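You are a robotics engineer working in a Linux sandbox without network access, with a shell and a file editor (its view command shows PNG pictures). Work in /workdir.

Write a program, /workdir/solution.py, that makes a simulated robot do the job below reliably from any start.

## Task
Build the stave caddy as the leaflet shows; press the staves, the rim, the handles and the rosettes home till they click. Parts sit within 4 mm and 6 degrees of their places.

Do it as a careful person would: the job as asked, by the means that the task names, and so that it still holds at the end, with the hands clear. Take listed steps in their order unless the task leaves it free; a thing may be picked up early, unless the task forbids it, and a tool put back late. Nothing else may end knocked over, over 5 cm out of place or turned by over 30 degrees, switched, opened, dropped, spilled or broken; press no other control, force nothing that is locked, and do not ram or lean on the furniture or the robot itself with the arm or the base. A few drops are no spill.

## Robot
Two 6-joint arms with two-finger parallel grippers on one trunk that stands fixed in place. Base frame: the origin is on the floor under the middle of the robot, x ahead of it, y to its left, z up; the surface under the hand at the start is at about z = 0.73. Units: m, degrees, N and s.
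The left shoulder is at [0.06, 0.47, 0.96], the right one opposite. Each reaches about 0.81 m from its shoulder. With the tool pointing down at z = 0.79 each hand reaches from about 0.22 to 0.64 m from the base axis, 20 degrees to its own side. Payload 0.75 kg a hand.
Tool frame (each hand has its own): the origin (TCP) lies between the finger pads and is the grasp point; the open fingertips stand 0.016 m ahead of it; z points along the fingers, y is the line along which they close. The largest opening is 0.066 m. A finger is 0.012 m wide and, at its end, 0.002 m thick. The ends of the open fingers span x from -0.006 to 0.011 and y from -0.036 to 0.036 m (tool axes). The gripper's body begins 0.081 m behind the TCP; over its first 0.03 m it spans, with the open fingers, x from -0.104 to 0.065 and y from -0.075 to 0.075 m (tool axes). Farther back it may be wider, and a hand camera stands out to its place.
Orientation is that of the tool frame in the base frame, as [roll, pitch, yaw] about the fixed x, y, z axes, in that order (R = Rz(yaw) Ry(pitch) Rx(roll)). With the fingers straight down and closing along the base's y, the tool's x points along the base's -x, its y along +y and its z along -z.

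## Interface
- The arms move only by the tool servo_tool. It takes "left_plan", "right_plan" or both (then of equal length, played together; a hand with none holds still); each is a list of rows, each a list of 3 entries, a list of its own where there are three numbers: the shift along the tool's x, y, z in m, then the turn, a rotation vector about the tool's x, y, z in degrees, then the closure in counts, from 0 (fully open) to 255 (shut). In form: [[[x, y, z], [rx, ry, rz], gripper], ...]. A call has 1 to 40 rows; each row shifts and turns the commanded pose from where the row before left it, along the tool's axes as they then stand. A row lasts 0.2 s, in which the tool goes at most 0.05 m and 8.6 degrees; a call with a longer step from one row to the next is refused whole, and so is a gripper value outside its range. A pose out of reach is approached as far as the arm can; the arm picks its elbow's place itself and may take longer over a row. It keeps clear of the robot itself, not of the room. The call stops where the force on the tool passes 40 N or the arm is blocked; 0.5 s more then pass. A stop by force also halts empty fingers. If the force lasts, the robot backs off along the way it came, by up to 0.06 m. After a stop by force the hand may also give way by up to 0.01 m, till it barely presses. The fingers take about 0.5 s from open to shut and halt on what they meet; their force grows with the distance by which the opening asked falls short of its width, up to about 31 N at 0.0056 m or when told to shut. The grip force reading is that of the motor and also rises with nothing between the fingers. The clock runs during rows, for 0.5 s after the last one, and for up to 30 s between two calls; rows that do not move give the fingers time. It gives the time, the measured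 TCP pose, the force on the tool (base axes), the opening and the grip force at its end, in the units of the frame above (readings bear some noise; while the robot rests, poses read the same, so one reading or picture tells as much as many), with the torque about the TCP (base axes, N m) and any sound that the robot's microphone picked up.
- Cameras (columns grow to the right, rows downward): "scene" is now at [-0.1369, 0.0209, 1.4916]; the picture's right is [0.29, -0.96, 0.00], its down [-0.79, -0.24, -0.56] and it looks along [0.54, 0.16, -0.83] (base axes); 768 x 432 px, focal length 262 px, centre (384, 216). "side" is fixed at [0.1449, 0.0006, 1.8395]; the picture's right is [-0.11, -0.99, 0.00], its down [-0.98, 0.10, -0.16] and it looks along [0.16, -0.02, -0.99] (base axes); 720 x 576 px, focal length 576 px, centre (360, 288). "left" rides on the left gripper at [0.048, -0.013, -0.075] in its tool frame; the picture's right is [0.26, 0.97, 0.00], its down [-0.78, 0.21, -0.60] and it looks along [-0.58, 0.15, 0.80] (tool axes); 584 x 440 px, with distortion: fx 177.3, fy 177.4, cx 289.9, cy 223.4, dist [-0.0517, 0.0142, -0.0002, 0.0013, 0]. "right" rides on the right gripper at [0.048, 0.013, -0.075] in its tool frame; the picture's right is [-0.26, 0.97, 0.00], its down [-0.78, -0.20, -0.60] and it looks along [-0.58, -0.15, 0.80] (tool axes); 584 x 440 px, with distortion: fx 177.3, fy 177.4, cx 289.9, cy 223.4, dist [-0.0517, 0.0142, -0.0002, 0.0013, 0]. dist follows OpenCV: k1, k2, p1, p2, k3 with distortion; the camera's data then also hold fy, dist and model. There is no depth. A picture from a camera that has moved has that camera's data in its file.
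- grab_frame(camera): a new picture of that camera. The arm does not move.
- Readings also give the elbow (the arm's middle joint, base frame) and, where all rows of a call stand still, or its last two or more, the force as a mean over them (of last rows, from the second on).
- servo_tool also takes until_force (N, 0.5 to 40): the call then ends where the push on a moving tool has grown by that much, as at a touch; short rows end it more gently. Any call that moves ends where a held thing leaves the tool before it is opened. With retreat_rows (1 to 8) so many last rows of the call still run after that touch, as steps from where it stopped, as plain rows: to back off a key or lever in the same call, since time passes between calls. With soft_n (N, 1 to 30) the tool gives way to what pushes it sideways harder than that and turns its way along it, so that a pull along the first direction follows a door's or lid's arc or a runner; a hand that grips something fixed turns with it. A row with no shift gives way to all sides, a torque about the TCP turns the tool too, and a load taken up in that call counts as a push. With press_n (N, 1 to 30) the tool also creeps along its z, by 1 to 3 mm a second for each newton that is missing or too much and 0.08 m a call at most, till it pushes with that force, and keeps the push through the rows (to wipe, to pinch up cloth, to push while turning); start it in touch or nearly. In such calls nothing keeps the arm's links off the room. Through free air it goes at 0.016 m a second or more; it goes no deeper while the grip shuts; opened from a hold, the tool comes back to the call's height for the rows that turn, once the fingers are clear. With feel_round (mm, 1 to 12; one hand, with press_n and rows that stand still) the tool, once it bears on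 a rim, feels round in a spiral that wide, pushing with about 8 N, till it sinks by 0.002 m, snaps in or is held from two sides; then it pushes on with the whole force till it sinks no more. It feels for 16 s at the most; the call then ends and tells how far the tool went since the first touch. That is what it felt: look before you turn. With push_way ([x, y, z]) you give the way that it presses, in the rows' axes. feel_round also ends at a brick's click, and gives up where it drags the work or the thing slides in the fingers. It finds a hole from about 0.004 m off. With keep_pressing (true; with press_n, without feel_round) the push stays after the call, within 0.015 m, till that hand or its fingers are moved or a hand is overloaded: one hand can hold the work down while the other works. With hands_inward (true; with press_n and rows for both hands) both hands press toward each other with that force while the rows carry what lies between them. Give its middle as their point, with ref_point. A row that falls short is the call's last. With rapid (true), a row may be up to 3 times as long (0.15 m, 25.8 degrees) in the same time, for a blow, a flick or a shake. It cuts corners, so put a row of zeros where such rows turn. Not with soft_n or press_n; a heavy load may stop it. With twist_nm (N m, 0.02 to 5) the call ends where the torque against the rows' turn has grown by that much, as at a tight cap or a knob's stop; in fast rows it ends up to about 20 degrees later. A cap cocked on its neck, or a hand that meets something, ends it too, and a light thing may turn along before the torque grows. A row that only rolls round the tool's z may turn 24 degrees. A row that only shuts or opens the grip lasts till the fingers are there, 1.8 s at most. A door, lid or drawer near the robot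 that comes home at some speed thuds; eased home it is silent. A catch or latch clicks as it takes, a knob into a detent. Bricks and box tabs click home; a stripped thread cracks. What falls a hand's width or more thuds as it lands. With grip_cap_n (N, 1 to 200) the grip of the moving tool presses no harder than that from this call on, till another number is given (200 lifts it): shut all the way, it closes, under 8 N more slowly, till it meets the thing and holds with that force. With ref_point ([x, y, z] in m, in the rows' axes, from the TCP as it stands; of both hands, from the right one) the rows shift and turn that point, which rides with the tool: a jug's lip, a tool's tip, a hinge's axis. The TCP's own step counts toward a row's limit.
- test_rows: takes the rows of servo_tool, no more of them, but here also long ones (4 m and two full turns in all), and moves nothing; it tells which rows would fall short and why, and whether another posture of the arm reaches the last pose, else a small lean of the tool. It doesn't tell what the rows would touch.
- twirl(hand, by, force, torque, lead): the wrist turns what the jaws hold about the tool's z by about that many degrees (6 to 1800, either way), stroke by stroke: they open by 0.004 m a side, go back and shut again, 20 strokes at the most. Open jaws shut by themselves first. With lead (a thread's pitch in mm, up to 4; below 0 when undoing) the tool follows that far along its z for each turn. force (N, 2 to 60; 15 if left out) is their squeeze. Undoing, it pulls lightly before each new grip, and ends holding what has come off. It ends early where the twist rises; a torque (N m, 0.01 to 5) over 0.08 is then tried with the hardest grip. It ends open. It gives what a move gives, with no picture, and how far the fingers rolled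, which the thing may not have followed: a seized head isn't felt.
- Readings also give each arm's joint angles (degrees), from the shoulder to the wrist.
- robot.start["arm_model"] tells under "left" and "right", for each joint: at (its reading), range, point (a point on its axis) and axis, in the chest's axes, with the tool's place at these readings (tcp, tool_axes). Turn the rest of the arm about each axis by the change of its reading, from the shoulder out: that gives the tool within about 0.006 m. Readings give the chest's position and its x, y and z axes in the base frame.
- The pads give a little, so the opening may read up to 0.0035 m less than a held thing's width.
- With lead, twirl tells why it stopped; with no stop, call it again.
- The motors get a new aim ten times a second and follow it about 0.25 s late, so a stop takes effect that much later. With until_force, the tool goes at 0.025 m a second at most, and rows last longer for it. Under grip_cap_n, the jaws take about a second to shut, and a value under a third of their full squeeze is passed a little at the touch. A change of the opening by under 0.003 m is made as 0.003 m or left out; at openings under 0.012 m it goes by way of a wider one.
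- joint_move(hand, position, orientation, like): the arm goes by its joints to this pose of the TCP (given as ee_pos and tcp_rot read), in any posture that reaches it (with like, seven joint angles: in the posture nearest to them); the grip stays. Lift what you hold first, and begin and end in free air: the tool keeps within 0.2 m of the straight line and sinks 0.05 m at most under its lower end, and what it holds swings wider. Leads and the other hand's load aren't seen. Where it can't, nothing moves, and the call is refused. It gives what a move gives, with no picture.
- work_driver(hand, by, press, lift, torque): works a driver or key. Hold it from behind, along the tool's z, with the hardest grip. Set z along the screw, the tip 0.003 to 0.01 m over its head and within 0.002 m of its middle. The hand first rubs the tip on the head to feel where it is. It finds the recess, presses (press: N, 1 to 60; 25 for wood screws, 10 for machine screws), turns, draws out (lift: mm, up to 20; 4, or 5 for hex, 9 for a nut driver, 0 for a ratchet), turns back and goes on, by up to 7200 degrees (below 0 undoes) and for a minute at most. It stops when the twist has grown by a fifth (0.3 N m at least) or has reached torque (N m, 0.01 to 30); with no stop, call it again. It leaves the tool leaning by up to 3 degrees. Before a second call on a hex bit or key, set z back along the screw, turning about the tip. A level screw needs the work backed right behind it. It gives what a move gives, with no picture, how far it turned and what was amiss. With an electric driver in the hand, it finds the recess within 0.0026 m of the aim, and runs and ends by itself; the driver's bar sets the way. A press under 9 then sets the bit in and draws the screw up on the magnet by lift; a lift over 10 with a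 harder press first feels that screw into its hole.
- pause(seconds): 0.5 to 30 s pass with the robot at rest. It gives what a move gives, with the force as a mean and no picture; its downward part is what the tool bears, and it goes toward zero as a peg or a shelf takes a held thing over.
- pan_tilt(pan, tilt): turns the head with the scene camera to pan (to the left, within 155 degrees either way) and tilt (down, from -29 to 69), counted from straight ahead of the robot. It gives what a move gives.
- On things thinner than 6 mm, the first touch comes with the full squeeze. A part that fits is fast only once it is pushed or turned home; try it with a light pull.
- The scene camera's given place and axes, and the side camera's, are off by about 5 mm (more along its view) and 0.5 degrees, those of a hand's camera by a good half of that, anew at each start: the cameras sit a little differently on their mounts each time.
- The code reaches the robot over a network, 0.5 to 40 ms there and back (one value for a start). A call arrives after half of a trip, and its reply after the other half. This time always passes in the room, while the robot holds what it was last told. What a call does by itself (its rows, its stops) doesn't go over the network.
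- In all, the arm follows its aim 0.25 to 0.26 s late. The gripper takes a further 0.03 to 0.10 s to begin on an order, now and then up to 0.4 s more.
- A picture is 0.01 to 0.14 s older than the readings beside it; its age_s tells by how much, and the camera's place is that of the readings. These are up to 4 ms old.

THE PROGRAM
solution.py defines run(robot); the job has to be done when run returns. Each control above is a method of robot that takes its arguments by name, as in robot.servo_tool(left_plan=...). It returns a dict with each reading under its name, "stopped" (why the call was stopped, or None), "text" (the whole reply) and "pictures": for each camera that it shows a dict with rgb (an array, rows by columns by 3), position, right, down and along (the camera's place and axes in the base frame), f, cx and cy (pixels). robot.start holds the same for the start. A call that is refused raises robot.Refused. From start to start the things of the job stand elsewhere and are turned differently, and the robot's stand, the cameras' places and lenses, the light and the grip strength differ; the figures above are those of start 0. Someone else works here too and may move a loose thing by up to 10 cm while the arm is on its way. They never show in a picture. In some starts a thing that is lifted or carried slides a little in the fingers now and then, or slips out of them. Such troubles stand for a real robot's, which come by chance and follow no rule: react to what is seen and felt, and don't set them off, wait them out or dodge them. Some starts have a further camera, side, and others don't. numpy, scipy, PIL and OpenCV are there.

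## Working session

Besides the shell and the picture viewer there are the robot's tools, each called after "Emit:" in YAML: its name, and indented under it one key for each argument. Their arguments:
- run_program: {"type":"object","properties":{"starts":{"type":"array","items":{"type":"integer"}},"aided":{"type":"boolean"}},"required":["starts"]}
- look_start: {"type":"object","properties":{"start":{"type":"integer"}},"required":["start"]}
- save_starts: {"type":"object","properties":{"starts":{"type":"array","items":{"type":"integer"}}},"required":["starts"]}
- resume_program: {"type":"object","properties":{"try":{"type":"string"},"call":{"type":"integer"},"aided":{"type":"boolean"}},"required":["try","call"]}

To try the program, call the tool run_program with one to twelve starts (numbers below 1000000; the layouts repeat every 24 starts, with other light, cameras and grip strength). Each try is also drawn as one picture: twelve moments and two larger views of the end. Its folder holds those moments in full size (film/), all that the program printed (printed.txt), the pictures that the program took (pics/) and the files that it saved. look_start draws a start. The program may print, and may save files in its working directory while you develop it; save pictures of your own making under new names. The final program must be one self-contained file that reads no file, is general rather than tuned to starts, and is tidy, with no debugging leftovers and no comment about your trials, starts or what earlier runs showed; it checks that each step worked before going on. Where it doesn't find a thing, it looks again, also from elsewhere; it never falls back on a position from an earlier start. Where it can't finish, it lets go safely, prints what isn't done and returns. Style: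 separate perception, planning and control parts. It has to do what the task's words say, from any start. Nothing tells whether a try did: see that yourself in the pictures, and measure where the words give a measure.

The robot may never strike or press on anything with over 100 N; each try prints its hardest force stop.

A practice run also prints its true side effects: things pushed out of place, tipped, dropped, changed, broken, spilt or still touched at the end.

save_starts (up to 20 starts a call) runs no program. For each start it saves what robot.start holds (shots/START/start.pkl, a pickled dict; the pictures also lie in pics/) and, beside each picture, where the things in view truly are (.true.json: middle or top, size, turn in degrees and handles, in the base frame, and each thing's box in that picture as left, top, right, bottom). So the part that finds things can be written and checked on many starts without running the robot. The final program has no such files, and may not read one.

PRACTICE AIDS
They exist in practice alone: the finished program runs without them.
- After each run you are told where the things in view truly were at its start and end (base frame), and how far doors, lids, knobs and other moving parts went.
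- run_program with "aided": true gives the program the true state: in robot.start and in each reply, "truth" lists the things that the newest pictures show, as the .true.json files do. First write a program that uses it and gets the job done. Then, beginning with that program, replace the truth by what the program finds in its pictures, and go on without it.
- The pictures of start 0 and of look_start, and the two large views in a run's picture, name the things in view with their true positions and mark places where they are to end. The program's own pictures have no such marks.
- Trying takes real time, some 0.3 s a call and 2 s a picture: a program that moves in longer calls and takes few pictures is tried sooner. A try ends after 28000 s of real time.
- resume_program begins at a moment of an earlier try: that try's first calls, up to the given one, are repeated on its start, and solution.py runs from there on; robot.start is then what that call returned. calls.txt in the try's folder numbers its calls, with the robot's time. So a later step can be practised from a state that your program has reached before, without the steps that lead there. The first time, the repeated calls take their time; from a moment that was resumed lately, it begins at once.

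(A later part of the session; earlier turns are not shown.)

```bash
cd /workdir/dev && cat src/60_plan* src/70_job*
```

```text
# ======================================================================================
# Planning
# ======================================================================================

SAFE_HEIGHT, TOP_HEIGHT = 0.875, 0.91
FINGERTIP = 16.6 * MM
# Cross-sections of a finger: z, the span of x, and the span of y from its inner face (mm).
FINGER_SECTIONS = np.array([(16.6, -6, 6, 0, 2), (5, -7, 10, 0, 7), (-10, -12, 14, 2, 14), (-26, -18, 18, 4, 22),
                            (-45, -25, 27, 6, 30), (-65, -30, 27, 6, 42)])
# The gripper's rail, its camera and what stands out behind: spans of x, y and z (mm).
BODY_BOXES = [((-30, 30), (-75, 75), (-111, -81)), ((0, 68), (-36, 36), (-120, -72)),
              ((-104, 0), (-36, 36), (-120, -81)), ((-45, 45), (-45, 45), (-220, -120))]


@functools.lru_cache(None)
def hand_points(width):
    """Points on the surface of a hand with this opening, in the tool frame."""
    points = []
    for z in np.r_[np.linspace(16.6, -14, 9), -20, -26, -35, -45, -55, -65]:
        x0, x1, y0, y1 = (np.interp(-z, -FINGER_SECTIONS[:, 0], column) for column in FINGER_SECTIONS.T[1:])
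        ring = [(x0, y0), (x0, (y0 + y1) / 2), (0.5 * x0, y1), (0, y1), (0.5 * x1, y1), (x1, (y0 + y1) / 2), (x1, y0), (0, y0)]
        points += [(x, side * (y + width / MM / 2), z) for x, y in ring for side in (-1, 1)]
    for box in BODY_BOXES:
        points += itertools.product(*(np.linspace(low, high, int((high - low) / 16) + 2) for low, high in box))
    return np.array(points) * MM


class Block:
    """Something to keep clear of: an upright prism with rounded corners, hollow if it has a wall."""

    def __init__(self, place, half, top, radius=0.0, wall=None):
        self.inward, self.half, self.top, self.radius, self.wall = inverse(place), half, top, radius, wall

    def distance(self, points):
        local = apply(self.inward, points)
        aside = box_distance(local[..., 0], local[..., 1], *self.half, self.radius)
        if self.wall:
            aside = np.abs(aside + self.wall / 2) - self.wall / 2
        above = points[..., 2] - self.top
        return np.hypot(np.maximum(aside, 0), np.maximum(above, 0)) + np.minimum(np.maximum(aside, above), 0)


def post(point, radius, top):
    return Block(pose(point), (radius, radius), top, radius)


PLATFORM_EDGE = 0.183
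PLATFORM = Block(pose(), (PLATFORM_EDGE, 0.7), 0.845)


def clearance(tool, width, blocks):
    points = apply(tool, hand_points(width))
    return min(block.distance(points).min() for block in [PLATFORM, *blocks])


def ease(chain, tool, width, blocks=(), lift=0.0):
    """How well a pose suits the arm, also when lifted: up to 1 with reach and room to spare, below 0 without."""
    reach = min(chain.margin(tool), chain.margin(shifted(tool, lift * UP)), 10) / 10
    if reach < -1:
        return reach - 10
    room = min(clearance(tool, width, blocks) / (6 * MM), 1)
    return 0.8 * min(reach, room) + 0.1 * (reach + room)


def best_transfer(chain, grips, width, starts, ends):
    """The easiest way to take a part from one place to another.

    grips are tool poses in the part's frame, each with a price. starts and ends each hold the part's
    poses that are as good as one another, the blocks there and the lift needed.
    Returns the ease, the grip and the part's poses at the start and at the end.
    """
    plans = []
    for grip, price in grips:
        chosen = [max(((ease(chain, place @ grip, width, blocks, lift) - 0.05 * twist(chain, place @ grip), place)
                       for place in places), key=lambda choice: choice[0]) for places, blocks, lift in (starts, ends)]
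        eases = [choice[0] for choice in chosen]
        plans.append((0.8 * min(eases) + 0.1 * sum(eases) - price, grip, chosen[0][1], chosen[1][1]))
    return max(plans, key=lambda plan: plan[0])


def twist(chain, tool):
    """How far the wrist is rolled, in quarter turns."""
    return np.abs(chain.solve(tool)[[3, 5]]).sum() / 90


def either_way(place):
    return [place, place @ flat_pose(0, 0, 0, 180)]


def any_way(place):
    return [place @ flat_pose(0, 0, 0, yaw) for yaw in range(0, 360, 10)]


def grip_at(place, rotation, point):
    """The tool pose with this rotation that has a point of the tool at a place."""
    return pose(place - rotation @ point, rotation)


def lowest_corner(lean):
    """The fingertips' lowest point in a hand that leans."""
    return np.array([6 * MM * np.clip(lean / 3, -1, 1), 0, FINGERTIP])


def viewpoint(chain, target, distance, turn=0.0, lean=0.0, side=0.0, floor=SAFE_HEIGHT):
    """A tool pose from which the camera has the target in its clear view; None if there is none."""
    out = bearing(target - chain.shoulder)
    for back, extra in itertools.product((0, 0.03, 0.06, 0.1), sorted(range(-32, 60, 4), key=lambda e: abs(e - 1))):
        rotation = from_rotvec(side * heading(out)) @ hand_down(out + turn, lean + extra, out)
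        eye = target - (distance + back) * rotation @ unit([-0.1, 0, 1])
        tool = pose(eye - rotation @ chain.mount()[:3, 3], rotation)
        if tool[2, 3] > floor and eye[0] > 0.2 and chain.margin(tool) > 3:
            return tool
    return None


def work_spot(points, room, base):
    """Where both arms reach the base best, and a spot farther out for turning it on the way."""
    labels, _ = ndimage.label(room > 0.04)
    own = labels == labels.ravel()[np.linalg.norm((points - base[:3, 3])[..., :2], axis=-1).argmin()]

    def nearest(ideal, wanted):
        cost = np.linalg.norm(points[..., :2] - ideal, axis=-1) + 3 * np.maximum(wanted - room, 0) + ~own
        return flat_pose(*points.reshape(-1, 3)[cost.argmin(), :2], BASE_TOP, -10)

    spot = nearest((0.31, -0.02), 0.072)
    return spot, nearest(spot[:2, 3] + (0.09, 0), 0.088)


def plan_haul(chain, start, end):
    """Merit, grip and opening for hauling the base by two fingertips set into two of its holes."""
    plans = []
    for (a, b), lean in itertools.product(itertools.permutations(STAVE_HOLES, 2), (41, 36, 31)):
        width = round(np.linalg.norm(b - a) - 2 * MM, 4)
        if 0.03 < width < 0.06:
            grip = grip_at((a + b) / 2, hand_down(bearing(b - a) - 90, lean), lowest_corner(lean))
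            tools = [blend(start, end, share) @ grip for share in (0, 0.5, 1)]
            worst = min(ease(chain, tool, width, lift=0.03) for tool in tools)
            price = (41 - lean) / 40 + 0.3 * (width < 0.05) + 0.1 * max(twist(chain, tool) for tool in tools)
            plans.append((min(worst, 0.6) - price, grip, width))
    return max(plans, key=lambda plan: plan[0])


def pad_grips():
    """Grips across the pad's width, with the fingertips just above its underside."""
    return [(grip_at(np.array([x, 0, 3]) * MM, hand_down(0, lean), lowest_corner(lean)), abs(lean) / 150 + abs(x) / 100)
            for x in (0, -12, 12, -24, 24) for lean in range(-30, 31, 6)]


def band_grips():
    """Grips of a band's long wall that come between two staves and have its nearer end under the camera."""
    return [(grip_at(np.array([x, 48, 4.5]) * MM, hand_down(yaw, lean), lowest_corner(lean) * [0.5, 0, 1]), abs(lean) / 100)
            for x, yaw in ((-18, 0), (18, 180)) for lean in range(-32, 41, 8)]


def about_wall(roll):
    """The turn about the gripped wall, in a band's frame, that raises the opposite wall."""
    pivot = np.array([0, BAND_HALF[1], 11 * MM])
    return pose(pivot, spin(0, -roll)) @ pose(-pivot)


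def rim_grips():
    """Grips across a long bar of the rim, with the fingertips just above its underside."""
    return [(grip_at(np.array([0, 40.5, -9]) * MM, hand_down(yaw, lean), lowest_corner(lean)), abs(lean) / 100)
            for yaw in (0, 180) for lean in range(-32, 41, 8)]


def handle_grips():
    """Grips of a handle's faces, with the fingertips just above its underside."""
    return [(grip_at(4 * MM * UP, hand_down(0, lean), lowest_corner(lean)), abs(lean) / 100) for lean in range(-24, 33, 8)]


def rosette_grips():
    """Grips across a rosette's petals."""
    return [(grip_at((ROSETTE_PIN + 3 * MM) * UP, hand_down(0, lean), lowest_corner(lean) * [0.5, 0, 1]), abs(lean) / 100)
            for lean in range(-24, 33, 8)]


def stave_grip(chain, stations):
    """Tool poses, with one lean, for holding a stave by its top; stations hold top, opening, blocks and lift."""
    plans = []
    for lean in range(10, 46, 5):
        chosen = []
        for top, width, blocks, lift in stations:
            tools = [(pose(top - 5 * MM * UP, hand_down(bearing(top - chain.shoulder) + turn, lean)), abs(turn) / 150)
                     for turn in range(-36, 37, 9)]
            chosen.append(max(((ease(chain, tool, width, blocks, lift) - price, tool) for tool, price in tools),
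                              key=lambda choice: choice[0]))
        plans.append((min(choice[0] for choice in chosen) - abs(lean - 15) / 100, [choice[1] for choice in chosen]))
    return max(plans, key=lambda plan: plan[0])


def easiest(chain, tools, width, blocks=(), lift=0.06):
    """Of some tool poses, the one that suits the arm best."""
    return max(tools, key=lambda tool: ease(chain, tool, width, blocks, lift) - 0.15 * twist(chain, tool))


def holding_pose(chain, top, load, blocks):
    """The tool pose for holding a stave upright with its top at a place."""
    tools = [flat_pose(*top - STAVE_LENGTH * UP, yaw) @ inverse(load) for yaw in range(0, 360, 9)]
    return easiest(chain, tools, 0.02, blocks, 0.11)


def tapping_pose(chain, point, blocks):
    """The tool pose for pressing on a point with the shut fingertips, and the point of the tool that presses."""
    out = bearing(point - chain.shoulder)
    plans = []
    for turn, lean in itertools.product(range(-60, 61, 15), range(0, 41, 8)):
        tip = lowest_corner(lean) * [0.6, 0, 1]
        tool = grip_at(point, hand_down(out + turn, lean), tip)
        easy = ease(chain, shifted(tool, 6 * MM * UP), 0.0, blocks, 0.03)
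        plans.append((easy - 0.15 * twist(chain, tool) - lean / 150, tool, tip))
    return max(plans, key=lambda plan: plan[0])[1:]


# ======================================================================================
# The job: what is known of the table, and finding things on it
# ======================================================================================

# Distance, turn, lean and side lean of the views in which an arm learns its offsets.
LEARNING_VIEWS = [(0.22, 0, 0, 0), (0.21, -45, 10, 0), (0.21, 0, 10, -22), (0.21, 45, 10, 0), (0.21, 0, 10, 22),
                  (0.24, 0, 35, 0), (0.28, 20, 0, 0)]
PLATE_HEIGHTS = {"base": BASE_TOP, "rim": TRAY + RIM_THICKNESS}
MIDDLE_SPOTS = [(x, y) for y in (0.0, 0.12, -0.12) for x in (0.44, 0.32, 0.55)]
LEFT_SPOTS = [(0.43, 0.28), (0.33, 0.22), (0.53, 0.2), (0.56, 0.38), (0.33, 0.4), (0.25, 0.28), (0.45, 0.48), (0.62, 0.28)]
RIGHT_SPOTS = [(0.33, -0.22), (0.25, -0.25), (0.43, -0.25), (0.33, -0.4), (0.45, -0.42), (0.23, -0.42), (0.33, -0.1),
               (0.55, -0.3), (0.55, -0.48), (0.33, -0.58)]


class Scout:
    """Looks for the parts with the hands' cameras and remembers where they are."""

    def __init__(self, robot):
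        self.left, self.right = Arm(robot, "left"), Arm(robot, "right")
        self.records, self.outlines, self.table_views = [], {}, []
        self.places, self.rosettes = {}, []
        self.looks, self.layers, self.rimmed, self.handles = 0, 0, False, []
        self.floor, self.on_rim = SAFE_HEIGHT, []
        self.standing = np.zeros(len(STAVE_HOLES), bool)
        self.racked = np.ones(len(RACK_PLACES), bool)

    def home(self, arm):
        return pose((0.33, -0.36 * arm.chain.side, 1.0), hand_down(20 * arm.chain.side))

    def park(self, arm):
        if gap(arm.target, self.home(arm))[0] > 0.02:
            arm.travel(self.home(arm), 0.94)

    def look_at(self, arm, target, *how):
        """Pictures the target; None if the arm cannot get such a view."""
        floor = self.crossing(arm)
        tool = viewpoint(arm.chain, np.asarray(target, float), *how, floor=floor)
        if tool is None:
            return None
        arm.travel(tool, floor)
        return arm.past_load(arm.look())

    def crossing(self, arm):
        """The height at which a hand, with what it holds, clears all that is on the table."""
        return max(self.floor, self.floor - FINGERTIP - 5 * MM + arm.overhang())

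    def sweep(self, arm, spots):
        """Overviews of these spots of the table, one after the other."""
        for (x, y), turn in zip(spots, itertools.cycle((0, -30, 25))):
            view = self.look_at(arm, (x, y, TRAY), 0.3, turn)
            if view is not None:
                yield view, (x, y)

    def near(self, arm, place, spots):
        """Views of a place: two close ones, then overviews about it and of other spots."""
        for _ in range(2):
            self.looks += 1
            turn = (0, 30, -30)[self.looks % 3]
            view = self.look_at(arm, place - (0, 0.12 * arm.chain.side * arm.holds, 0), 0.22, turn)
            if view is not None:
                yield view, place[:2]
        around = [place[:2] + shift for shift in ((0, 0), (0.08, 0), (0, 0.1), (0, -0.1))]
        yield from self.sweep(arm, around + spots)

    def learn(self, arm, name, spots, views):
        """Finds a plate and pictures it from several sides, for the arm's calibration."""
        z, taken = PLATE_HEIGHTS[name], []
        for view, _ in self.sweep(arm, spots):
            taken.append(view)
            sighting = sight_plates(view, z).get(name)
            if sighting:
                break
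        else:
            raise Trouble("the %s is not to be seen" % name)
        self.records.append((arm.chain, name, z, sighting))
        for how in views:
            view = self.look_at(arm, sighting.plate[:3, 3], *how)
            if view is not None:
                taken.append(view)
                found = sight_plates(view, z).get(name)
                if found:
                    sighting = found
                    self.records.append((arm.chain, name, z, found))
        if arm.chain not in self.outlines:
            arm.chain.mount_error, self.outlines[arm.chain] = sight_fingers(arm.chain, taken)
        plates = calibrate(self.records, self.outlines)
        for (_, kind, height, _), plate in zip(self.records, plates):
            self.places[kind] = levelled(plate, height)
        self.table_views += [(arm.chain, view) for view in taken]
        for chain, view in self.table_views:
            view.camera = chain.true_pose(view.joints) @ chain.mount()

    def get_ready(self):
        """Calibrates both arms on the base and the rim, and finds the stave rack."""
        for arm in (self.left, self.right):
            arm.jump(self.home(arm))
        self.learn(self.left, "base", MIDDLE_SPOTS, LEARNING_VIEWS)
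        self.park(self.left)
        self.learn(self.right, "base", [self.places["base"][:2, 3]] + MIDDLE_SPOTS, LEARNING_VIEWS)
        self.learn(self.right, "rim", RIGHT_SPOTS, LEARNING_VIEWS[:4])
        self.seek_rack()
        for _, view in self.table_views[-4:]:
            self.note_rosettes(view)

    def seek_rack(self):
        """Finds the stave rack, starting behind the rim."""
        for spot in [self.places["rim"][:2, 3] + (0.2, -0.07), (0.5, -0.3), (0.6, -0.3), (0.5, -0.4), (0.5, -0.2)]:
            views = [self.look_at(self.right, (*spot, 0.78), 0.24, turn, 15) for turn in (-25, 25)]
            views = [view for view in views if view is not None]
            if views:
                rack, scores = find_rack(views, spot)
                note("rack", rack[:2, 3], scores)
                if np.median(scores) > 0.15:
                    self.places["rack"] = rack
                    self.note_rosettes(views[0])
                    return
        raise Trouble("the staves are not to be seen")

    def note_rosettes(self, view):
        """Notes the rosettes that a view shows on or about the right tray, and returns them."""
        seen = find_rosettes(view, apply(self.places["rack"], TRAY_MIDDLE), 0.26, TRAY)
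        self.rosettes = seen + [old for old in self.rosettes if all(gap(old, new)[0] > 0.02 for new in seen)]
        return seen

    def layer_height(self, more=0):
        return BASE_TOP + (self.layers + more) * BAND_HEIGHT

    def rim_seat(self, above=0.0):
        return levelled(self.places["base"], STAVE_TOP + above)

    def caddy_guesses(self, view):
        """Poses at which the view may show the base, beginning with the known one."""
        known = self.places["base"]
        yield known
        if self.rimmed:
            yield from rim_guesses(view, known[:2, 3], 0.22, STAVE_TOP)
        yield from find_pads(view, known[:2, 3], 0.2, BASE_TOP)
        if self.layers:
            yield from band_guesses(view, known[:2, 3], 0.25, self.layer_height(-1))
        sighting = sight_plates(view, BASE_TOP, least=7).get("base")
        if sighting:
            yield sighting.plate

    def spot_caddy(self, view):
        """Notes the base's pose if the view shows it; returns whether it does."""
        known, fits = self.places["base"], []
        for guess in self.caddy_guesses(view):
            guess = turned_like(levelled(guess, BASE_TOP), known)
            if self.rimmed:
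                rim = levelled(guess, STAVE_TOP)
                hidden = view.behind([apply(rim, body) for body in self.on_rim])
                fits.append((*fit_rim(hidden, rim, (5, 5, 1.5, 0.3, 0.3, 3)), None))
            else:
                fits.append(fit_caddy(view, guess, self.standing, self.layers))
            if fits[-1][1] > 0.72:
                break
        place, backing, each = max(fits, key=lambda fit: fit[1])
        note("caddy", (place - known)[:3, 3] / MM, wrap(yaw_of(place) - yaw_of(known)), [f[1] for f in fits], each)
        if backing > 0.53:
            self.places["base"], self.marks = levelled(place, BASE_TOP), each
        return backing > 0.53

    def seek_caddy(self, arm):
        """Finds the base where it was, or else near by; returns the view that shows it."""
        middle = self.places["base"][:3, 3] + 0.06 * self.rimmed * UP
        for view, _ in self.near(arm, middle, MIDDLE_SPOTS):
            if self.spot_caddy(view):
                return view
        raise Trouble("the base is not to be seen")

    def seek_pad(self):
        """Finds the pad in two views that agree, and notes the rosettes that they show."""
        arm = self.right
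        start = self.places["pad"] if "pad" in self.places else self.places["rack"] @ flat_pose(-0.2, -0.09, 0, 0)
        for view, spot in self.near(arm, start[:3, 3], RIGHT_SPOTS + MIDDLE_SPOTS):
            for pad in find_pads(view, spot, 0.25, TRAY, ANY_LEVEL):
                second = self.look_at(arm, pad[:3, 3], 0.19, -25)
                for again in find_pads(second, pad[:2, 3], 0.1, pad[2, 3], ANY_LEVEL) if second else []:
                    if np.linalg.norm((again - pad)[:2, 3]) < 0.012:
                        self.places["pad"] = fit_pad([view, second], again, ANY_LEVEL)[0]
                        self.note_rosettes(view)
                        return self.places["pad"]
        raise Trouble("the pad is not to be seen")

    def seek_band(self, colour):
        """Finds a band in two views that agree, and notes the other bands that they show."""
        arm = self.left
        start = self.places[colour][:3, 3] if colour in self.places else np.array([*LEFT_SPOTS[0], TRAY])
        for view, spot in self.near(arm, start, LEFT_SPOTS + MIDDLE_SPOTS):
            band = self.note_bands(view, spot).get(colour)
            second = None if band is None else self.look_at(arm, band[:3, 3], 0.22, -25)
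            again = second and self.note_bands(second, band[:2, 3]).get(colour)
            if again is not None and gap(turned_like(again, band), band)[0] < 0.012:
                self.places[colour] = fit_band([view, second], again)[0]
                return self.places[colour]
        raise Trouble("the %s band is not to be seen" % colour)

    def note_bands(self, view, middle):
        """Notes the loose bands that a view shows, and returns them by colour."""
        found = {colour: place for colour, place in find_bands(view, middle, 0.28, TRAY).items()
                 if gap(place, self.places["base"])[0] > 0.08}
        self.places.update(found)
        return found

    def seek_rim(self):
        for view, _ in self.near(self.right, self.places["rim"][:3, 3], RIGHT_SPOTS + MIDDLE_SPOTS):
            sighting = sight_plates(view, PLATE_HEIGHTS["rim"]).get("rim")
            if sighting:
                self.places["rim"] = levelled(sighting.plate, sighting.plate[2, 3])
                return self.places["rim"]
        raise Trouble("the rim is not to be seen")

    def seek_handle(self):
        """Finds a handle in its rack."""
        slots = [self.places["rack"] @ slot for slot in HANDLE_SLOTS]
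        for view, _ in self.near(self.right, (self.places["rack"] @ HANDLE_RACK)[:3, 3], []):
            self.note_rosettes(view)
            for slot in slots:
                note("handle?", handle_shows(view, slot))
                if handle_shows(view, slot) > 0.5:
                    return slot
        raise Trouble("no handle is to be seen")

    def seek_rosette(self):
        """Finds a loose rosette in two views that agree."""
        arm = self.right
        start = self.rosettes[0][:3, 3] if self.rosettes else apply(self.places["rack"], TRAY_MIDDLE)
        for view, _ in self.near(arm, start, RIGHT_SPOTS + MIDDLE_SPOTS):
            for rosette in self.note_rosettes(view):
                second = self.look_at(arm, rosette[:3, 3], 0.2, -30, 15)
                for again in find_rosettes(second, rosette[:2, 3], 0.04, TRAY) if second else []:
                    place, backing = fit_rosette([view, second], again, (4, 4, 6))
                    note("rosette", place[:3, 3] / MM, backing)
                    if backing > 0.45 and place[2, 3] < TRAY + 0.025:
                        self.rosettes = [other for other in self.rosettes if gap(other, place)[0] > 0.025]
                        return place
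        raise Trouble("no rosette is to be seen")

    def band_blocks(self):
        """The bands that wait for their turn."""
        return [Block(self.places[colour], np.add(BAND_HALF, BAND_WALL / 2), TRAY + BAND_HEIGHT, BAND_CORNER, BAND_WALL)
                for colour in BANDS[self.layers + 1:] if colour in self.places]

    def tray_blocks(self, without=None):
        """What stands on the right tray, but for the stave in one slot."""
        rack = self.places["rack"]
        blocks = [Block(rack, (0.035, 0.112), TRAY + RACK_HEIGHT), Block(rack @ ROSETTE_RACK, (0.012, 0.045), TRAY + 0.014),
                  Block(rack @ HANDLE_RACK, (0.047, 0.039), TRAY + (0.013 if len(self.handles) == 2 else 0.055))]
        blocks += [post(apply(rack, RACK_PLACES[slot]), STAVE_RADIUS, TRAY + STAVE_LENGTH)
                   for slot in np.flatnonzero(self.racked) if slot != without]
        return blocks + [post(rosette[:3, 3], ROSETTE_RADIUS, rosette[2, 3] + HEART_TOP) for rosette in self.rosettes]

    def caddy_blocks(self):
        """The caddy with its rim, and its handles."""
        rim = self.rim_seat()
        return [Block(rim, (0.072, 0.056), STAVE_TOP - 0.008)] + [Block(rim @ seat, (0.04, 0.005), STAVE_TOP + HANDLE_TOP)
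                                                                  for seat in self.handles]

    def stave_blocks(self):
        return [post(hole, STAVE_RADIUS, STAVE_TOP) for hole in apply(self.places["base"], STAVE_HOLES[self.standing])]
```

```bash
cd /workdir/dev && cat src/80_steps*
```

```text
# ======================================================================================
# The job: its steps
# ======================================================================================

TCP = np.zeros(3)
TRIES = 10
TRIAL_SHIFTS = [(-0.4, 0), (-0.4, 0), (-1.9, 0), (1.1, 0), (-0.4, 1.5), (-0.4, -1.5)]


class Job(Scout):
    def persist(self, arm, take, put, sits):
        """Takes a part and puts it in its place, again and again until it sits there."""
        self.misses = 0
        for self.tries in range(TRIES):
            try:
                if not arm.holds:
                    take(arm)
                put(arm)
            except Trouble as trouble:
                note("TROUBLE", trouble)
                self.back_off(arm)
            if not arm.holds and sits(arm):
                return
        raise Trouble("it does not come to sit right")

    def back_off(self, arm):
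        """Takes the hand straight up, with empty fingers a little apart."""
        arm.relax()
        if not arm.holds:
            arm.grip(min(arm.width + 8 * MM, OPEN))
        arm.rise(max(self.crossing(arm) - arm.target[2, 3], 0), stride=0.02)

    def push_home(self, arm, tool, point, depth, opening):
        """Pushes the load into its holes, from a pose at their mouths, and lets go once it has sunk by depth.

        It is not pressed where the hand has landed wide; after each miss it is aimed a little differently.
        """
        mouth = apply(tool, point)
        ahead, aside = TRIAL_SHIFTS[self.misses % len(TRIAL_SHIFTS)]
        aim = shifted(tool, spin(2, bearing(mouth - arm.chain.shoulder)) @ (ahead, aside, 0) * MM)
        clicks = arm.clicks
        for _ in range(4):
            arm.settle(shifted(aim, 4.5 * MM * UP), point, within=MM, tries=3)
            before = arm.at(point) - apply(aim, point)
            arm.move(shifted(aim, -3 * MM * UP), stride=0.003, free=False)
            miss = arm.at(point) - apply(aim, point)
            note("land", before / MM, miss / MM)
            if miss[2] < -0.7 * MM or np.linalg.norm(miss[:2]) < 1.4 * MM:
                break
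            arm.move(shifted(aim, 8 * MM * UP), stride=0.004, free=False)
        self.clicked = arm.clicks > clicks or arm.press(aim, point, 16, mouth[2] - 0.018, mouth[2] - depth)
        note("try", ahead, aside, before / MM, miss / MM, (arm.at(point) - mouth) / MM, arm.force)
        if not self.clicked and arm.at(point)[2] > mouth[2] - depth:
            self.misses += 1
            arm.move(shifted(aim, 0.012 * UP), stride=0.004, free=False)
            if not self.rimmed or self.spot_caddy(arm.past_load(arm.look())):
                raise Trouble("it has missed its hole")
            # The caddy has come along, so the pin is in its hole after all.
            note("STUCK")
            arm.move(shifted(aim, -2 * MM * UP), stride=0.003, free=False)
        arm.grip(opening)

    def tap_home(self, arm, point, place, blocks, give):
        """Sets the shut fingertips on a point, draws it over its place and presses.

        Returns whether it clicked, and whether it bore the fingertips to the end.
        """
        tool, tip = tapping_pose(arm.chain, point, blocks)
        arm.travel(shifted(tool, 6 * MM * UP), max(tool[2, 3] + 0.02, arm.target[2, 3]), 0)
        arm.settle(shifted(tool, 4 * MM * UP), tip, within=MM)
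        arm.move(shifted(tool, -3 * MM * UP), stride=0.003, free=False)
        arm.bear(tool, tip, 5)
        clicked = arm.press(shifted(tool, place - point), tip, 31, point[2] - give)
        bore = arm.at(tip)[2] > point[2] - give
        arm.rise(0.025)
        return clicked, bore

    # The base

    def centre_base(self):
        """Hauls the base to where both arms reach it well."""
        spot, far = work_spot(*sight_room([view for _, view in self.table_views], self.places["base"]), self.places["base"])
        note("spot", spot[:2, 3], far[:2, 3])
        arm = self.right
        for _ in range(8):
            self.seek_caddy(arm)
            base = self.places["base"]
            turn = wrap(yaw_of(spot) - yaw_of(base), 180)
            way, detour = (np.linalg.norm((end - base)[:2, 3]) for end in (spot, far))
            note("base", base[:2, 3], yaw_of(base))
            if way < 0.015 and abs(turn) < 18:
                break
            end, way = (far, detour) if abs(turn) > 20 + way / 0.0015 and way < detour else (spot, way)
            end = flat_pose(*end[:3, 3], yaw_of(base) + np.sign(turn) * min(abs(turn), 10 + way / 0.0015))
            other = self.left if arm is self.right else self.right
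            if plan_haul(other.chain, base, end)[0] > plan_haul(arm.chain, base, end)[0] + 0.1:
                self.park(arm)
                arm = other
                continue
            try:
                self.haul(arm, base, end)
            except Trouble as trouble:
                note("TROUBLE", trouble)
            arm.relax()
            arm.rise(0.04)
            arm.closure = 0
        self.park(self.left)

    def haul(self, arm, start, end):
        merit, grip, width = plan_haul(arm.chain, start, end)
        note("haul", arm.name, width, merit, tilt_of(grip))
        corner = lowest_corner(30)
        arm.travel(shifted(start @ grip, 6 * MM * UP), 0.85, width)
        arm.settle(shifted(start @ grip, 6 * MM * UP), corner, within=1.2 * MM)
        arm.move(shifted(start @ grip, -3 * MM * UP), stride=0.004, free=False)
        arm.bear(start @ grip, corner, 8)
        depth = arm.at(corner)[2]
        note("depth", (depth - BASE_TOP) / MM)
        if depth < BASE_TOP - 0.011:
            raise Trouble("the fingertips have missed the base")
        distance, angle = gap(start, end)
        count = int(max(distance / 0.018, angle / 8)) + 1
        for share in np.r_[np.arange(1, count + 1) / count, 1]:
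            arm.bear(blend(start, end, share) @ grip, corner, 8)
            self.places["base"] = levelled(arm.tool @ inverse(grip), BASE_TOP)
            if arm.at(corner)[2] > depth + 3.5 * MM:
                raise Trouble("the fingertips have come out of the holes")

    # The pad

    def lay_pad(self):
        self.seek_caddy(self.right)
        self.persist(self.right, self.take_pad, self.put_pad, self.pad_sits)

    def take_pad(self, arm):
        pad = self.seek_pad()
        blocks = self.tray_blocks() + [Block(self.places["rim"], BASE_HALF, self.places["rim"][2, 3])]
        easy, grip, pad, _ = best_transfer(arm.chain, pad_grips(), OPEN, (either_way(pad), blocks, 0.06),
                                           (either_way(self.places["base"]), [], 0.06))
        note("pad grip", pad[:3, 3] / MM, easy, 180 - tilt_of(grip), grip[:3, 3] / MM)
        arm.travel(shifted(pad @ grip, 0.045 * UP), SAFE_HEIGHT, OPEN)
        pads = find_pads(arm.look(), pad[:2, 3], 0.08, pad[2, 3])
        if not pads or gap(turned_like(pads[0], pad), pad)[0] > 0.015:
            raise Trouble("the pad is no longer where it was")
        pad = turned_like(pads[0], pad)
        arm.move(shifted(pad @ grip, 0.018 * UP))
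        arm.settle(shifted(pad @ grip, 0.018 * UP))
        arm.move(pad @ grip, stride=0.008)
        held = inverse(pad) @ arm.tool
        arm.grip(0.052)
        note("pad width", arm.width, (held - grip)[:3, 3] / MM)
        if not arm.holds:
            raise Trouble("the pad is not in the fingers")
        arm.load, arm.load_bodies = inverse(shifted(grip, (held - grip)[:3, 3] * [1, 0, 1])), [PAD_BODY]
        arm.taken_at = pad @ grip
        arm.rise(0.02)

    def put_pad(self, arm):
        base = self.places["base"]
        self.seek_caddy(arm)
        if gap(base, self.places["base"])[0] > 6 * MM:
            base = self.places["base"]
        tool = easiest(arm.chain, [place @ inverse(arm.load) for place in either_way(base)], arm.width)
        arm.travel(shifted(tool, 5 * MM * UP), BASE_TOP + 0.06)
        arm.settle(shifted(tool, 5 * MM * UP))
        arm.move(shifted(tool, -0.5 * MM * UP), stride=0.003, free=False)
        arm.grip(OPEN)
        arm.rise(0.03)

    def pad_sits(self, arm):
        view, base = self.seek_caddy(arm), self.places["base"]
        for pad in find_pads(view, base[:2, 3], 0.15, BASE_TOP)[:1]:
            self.places["pad"] = pad
            distance, angle = gap(turned_like(pad, base), base)
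            note("pad on base", distance / MM, angle)
            return max(distance / MM, angle) < 2 + 0.25 * self.tries
        return False

    # The staves

    def set_staves(self):
        arm = self.right
        while not self.standing.all():
            holes = apply(self.places["base"], STAVE_HOLES)
            self.hole = np.where(self.standing, 0, np.linalg.norm(holes - arm.chain.shoulder, axis=1)).argmax()
            self.clicked = False
            self.persist(arm, self.take_stave, self.put_stave, self.stave_sits)
            checkpoint(self, "stave")

    def stave_top(self):
        return apply(self.places["base"], STAVE_HOLES[self.hole] + (STAVE_TOP - BASE_TOP) * UP)

    def take_stave(self, arm):
        if not self.racked.any():
            raise Trouble("no stave is left")
        slot = np.flatnonzero(self.racked)[0]
        foot = apply(self.places["rack"], RACK_PLACES[slot])
        blocks = self.tray_blocks(without=slot)
        easy, (pick, _) = stave_grip(arm.chain, [(foot + STAVE_LENGTH * UP, 0.026, blocks, 0.11),
                                                 (self.stave_top(), 0.02, self.stave_blocks(), 0.11)])
        note("stave", slot, "hole", self.hole, easy, 180 - tilt_of(pick))
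        arm.travel(shifted(pick, 0.035 * UP), self.floor, 0.04)
        rack, backing, each = fit_rack(arm.look(), self.places["rack"], self.racked)
        seen = apply(rack, RACK_PLACES[slot])
        note("racked", (seen - foot) / MM, backing, each[slot])
        if backing < 0.35:
            self.seek_rack()
            raise Trouble("the stave rack is no longer where it was")
        self.places["rack"], self.racked[slot] = rack, False
        self.close_on(arm, pose(seen), shifted(pick, -foot), 0.026, 0.012, [STAVE_BODY])
        arm.rise(0.025)

    def put_stave(self, arm):
        rotation = holding_pose(arm.chain, self.stave_top(), arm.load, self.stave_blocks())[:3, :3]

        def upright(foot):
            return grip_at(foot, turn_onto(rotation @ arm.load[:3, 2], UP) @ rotation, arm.load[:3, 3])

        arm.travel(upright(apply(self.places["base"], (0, 0, 0.1))), self.crossing(arm))
        view = arm.look()
        self.confirm_caddy(arm, arm.past_load(view))
        arm.travel(upright(apply(self.places["base"], (0, 0, 0.028))), arm.target[2, 3])
        close = arm.look()
        stave, backing = sight_held_stave([view, close], arm.tool, arm.tool @ arm.load)
        note("held", apply(inverse(arm.tool), stave[:3, 3]) / MM - arm.load[:3, 3] / MM, tilt_of(stave), backing)
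        if backing < 0.35:
            raise Trouble("the stave is not to be seen in the fingers")
        arm.load = inverse(arm.tool) @ stave
        self.confirm_caddy(arm, arm.past_load(close))
        hole, foot = apply(self.places["base"], STAVE_HOLES[self.hole]), arm.load[:3, 3]
        arm.move(upright(hole + 0.028 * UP), upright(hole + 0.004 * UP))
        self.push_home(arm, upright(hole), foot, 5.5 * MM, 0.02)
        arm.rise(0.035)

    def stave_sits(self, arm):
        """Whether a stave stands in the hole; one that has not clicked yet is pressed home."""
        firm = 0
        for _ in range(TRIES):
            if self.clicked or firm == 2:
                self.standing[self.hole] = True
                return True
            arm.closure = 0
            view = self.seek_caddy(arm)
            if self.marks[self.hole] > 0.85:
                return False
            _, top, backing = sight_loose_stave(view, self.stave_top() - (STAVE_LENGTH - MM) * UP)
            note("in hole?", (top - self.stave_top()) / MM, backing, self.marks[self.hole])
            self.clicked, bore = self.tap_home(arm, top, self.stave_top(), self.stave_blocks(), 6 * MM)
            firm += bore
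            note("tapped", self.clicked, bore)
        raise Trouble("a stave cannot be pressed home")

    # The bands

    def slip_on_bands(self):
        self.park(self.right)
        while self.layers < len(BANDS):
            self.colour = BANDS[self.layers]
            self.persist(self.left, self.take_band, self.put_band, self.band_sits)
            self.layers += 1
            checkpoint(self, "band")
        self.park(self.left)

    def band_places(self, depth):
        """The poses of a band whose underside is so far below the staves' tops."""
        return either_way(levelled(self.places["base"], STAVE_TOP - depth))

    def take_band(self, arm):
        """A grip would squash a band. So the fingers leave its wall some play, and roll until it hangs in them."""
        band = self.seek_band(self.colour)
        easy, grip, band, _ = best_transfer(arm.chain, band_grips(), 0.022, (either_way(band), self.band_blocks(), 0.1),
                                            (self.band_places(0.012), self.stave_blocks(), 0.05))
        note("band grip", band[:3, 3] / MM, tilt_of(band), easy, 180 - tilt_of(grip), grip[:3, 3] / MM)
        arm.travel(shifted(band @ grip, 0.07 * UP), SAFE_HEIGHT, 0.04)
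        seen, backing = fit_band([arm.look().shrunk(2)], band)
        note("band again", (seen - band)[:3, 3] / MM, backing)
        if backing < 0.4:
            raise Trouble("the band is no longer where it was")
        grip = self.reach_for(arm, seen, grip, 0.022, 0.016)
        arm.grip(BAND_WALL + MM)
        note("band play", arm.width)
        if arm.holds or arm.width < BAND_WALL:
            arm.grip(0.022)
            raise Trouble("the fingers have pinched the band")
        droop = np.degrees(np.arctan((arm.width - BAND_WALL) / (13 * MM)))
        arm.move(seen @ about_wall(droop + 5) @ grip, stride=0.003, free=False)
        arm.hooking, arm.load, arm.load_bodies = arm.closure, inverse(about_wall(droop) @ grip), BAND_BODY
        self.lift_clear(arm)

    def reach_for(self, arm, part, grip, width, depth):
        """Comes down on a part by this depth, with the fingers so far apart; returns the grip that it has got to."""
        tool = arm.taken_at = part @ grip
        arm.closure = closure_for(width)
        arm.move(shifted(tool, depth * UP), stride=0.02)
        arm.settle(shifted(tool, depth * UP), within=1.2 * MM, tries=3)
        arm.move(tool, stride=0.008)
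        note("reached", apply(inverse(tool), arm.at(TCP)) / MM)
        return grip @ pose(apply(inverse(tool), arm.at(TCP)) * [1, 0, 1])

    def close_on(self, arm, part, grip, width, depth, bodies):
        arm.load, arm.load_bodies = inverse(self.reach_for(arm, part, grip, width, depth)), bodies
        arm.grip(0)
        note("closed", arm.width)
        if not arm.holds:
            raise Trouble("it is not in the fingers")

    def put_back(self, arm):
        """Sets the load down where it was taken."""
        above = shifted(arm.taken_at, (max(PLATFORM_EDGE + 0.1 - arm.taken_at[0, 3], 0), 0, 0.04))
        arm.travel(above, self.crossing(arm))
        arm.move(shifted(arm.taken_at, 0.02 * UP), shifted(arm.taken_at, MM * UP), stride=0.008, free=False)
        arm.grip(min(arm.width + 0.016, OPEN))
        arm.rise(0.04)

    def lift_clear(self, arm):
        """Lifts the load off the tray and, where the robot's platform stands out over it, draws it forward."""
        arm.rise(0.03)
        nearest = apply(arm.tool @ arm.load, np.vstack(arm.load_bodies))[:, 0].min()
        if nearest < PLATFORM_EDGE + 0.015:
            arm.move(shifted(arm.target, (PLATFORM_EDGE + 0.02 - nearest, 0, 0)), stride=0.015)

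    def hover(self, arm, places, blocks=()):
        """Holds the load at the easiest of these poses and takes a picture."""
        tool = easiest(arm.chain, [place @ inverse(arm.load) for place in places], arm.width, blocks, 0.02)
        arm.travel(tool, max(tool[2, 3], self.crossing(arm)))
        return arm.look()

    def confirm_caddy(self, arm, view):
        if not self.spot_caddy(view):
            self.seek_caddy(arm)
            raise Trouble("the base is no longer where it was")

    def put_band(self, arm):
        """Hooks the band's far corner over the staves, draws it back until the near one clears them, and lowers it."""
        views, tools, taken = [], [], arm.load
        near = np.sign(inverse(taken)[:3, 3]) * [1, 1, 0]

        def sight(view):
            views.append(view)
            tools.append(arm.tool)
            arm.load, contrast = sight_held_band(views, tools, taken)
            if contrast < 0.45:
                self.put_back(arm)
                raise Trouble("the band is not to be seen in the fingers")
            self.confirm_caddy(arm, arm.past_load(view))

        def held_at(drawn, up, tilt):
            band = turned_like(self.band_places(0)[0], arm.tool @ arm.load)
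            turn = from_rotvec(tilt * np.cross(near, UP) * [1, 0.6, 0])
            return band @ pose((drawn * near + up * UP) * MM, turn) @ inverse(arm.load)

        sight(self.hover(arm, self.band_places(-0.035)))
        arm.move(held_at(-3, 18, 8))
        sight(arm.look())
        arm.settle(held_at(-3, 13, 8), arm.load[:3, 3], within=0.8 * MM)
        checkpoint(self, "low")
        for stage in [held_at(-3, 0, 8)], [held_at(1.5, -1, 8)], [held_at(1, -6, 4), held_at(0, -13, 1)]:
            arm.move(*stage, stride=0.003, free=False)
            note("stage", apply(inverse(held_at(0, 0, 0) @ arm.load), apply(arm.tool, arm.load[:3, 3])) / MM * (near + UP))
            checkpoint(self, "low")
        arm.grip(0.03)
        arm.rise(0.05)

    def band_sits(self, arm):
        """Whether the band lies level round the staves and covers the one before it."""
        arm.closure = 0
        for _ in range(2):
            view, base = self.seek_caddy(arm), self.places["base"]
            view = view.behind([apply(base, STAVE_CORE + hole - HOLE_DEPTH * UP) for hole in STAVE_HOLES])
            shares = [colour_shares(view, levelled(base, BASE_TOP + layer * BAND_HEIGHT), BANDS[layer]).min()
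                      for layer in range(self.layers + 1)]
            note("band on", shares)
            if shares[-1] > 0.45 and max(shares[-2:-1], default=0) < 0.7:
                return True
        return False
```

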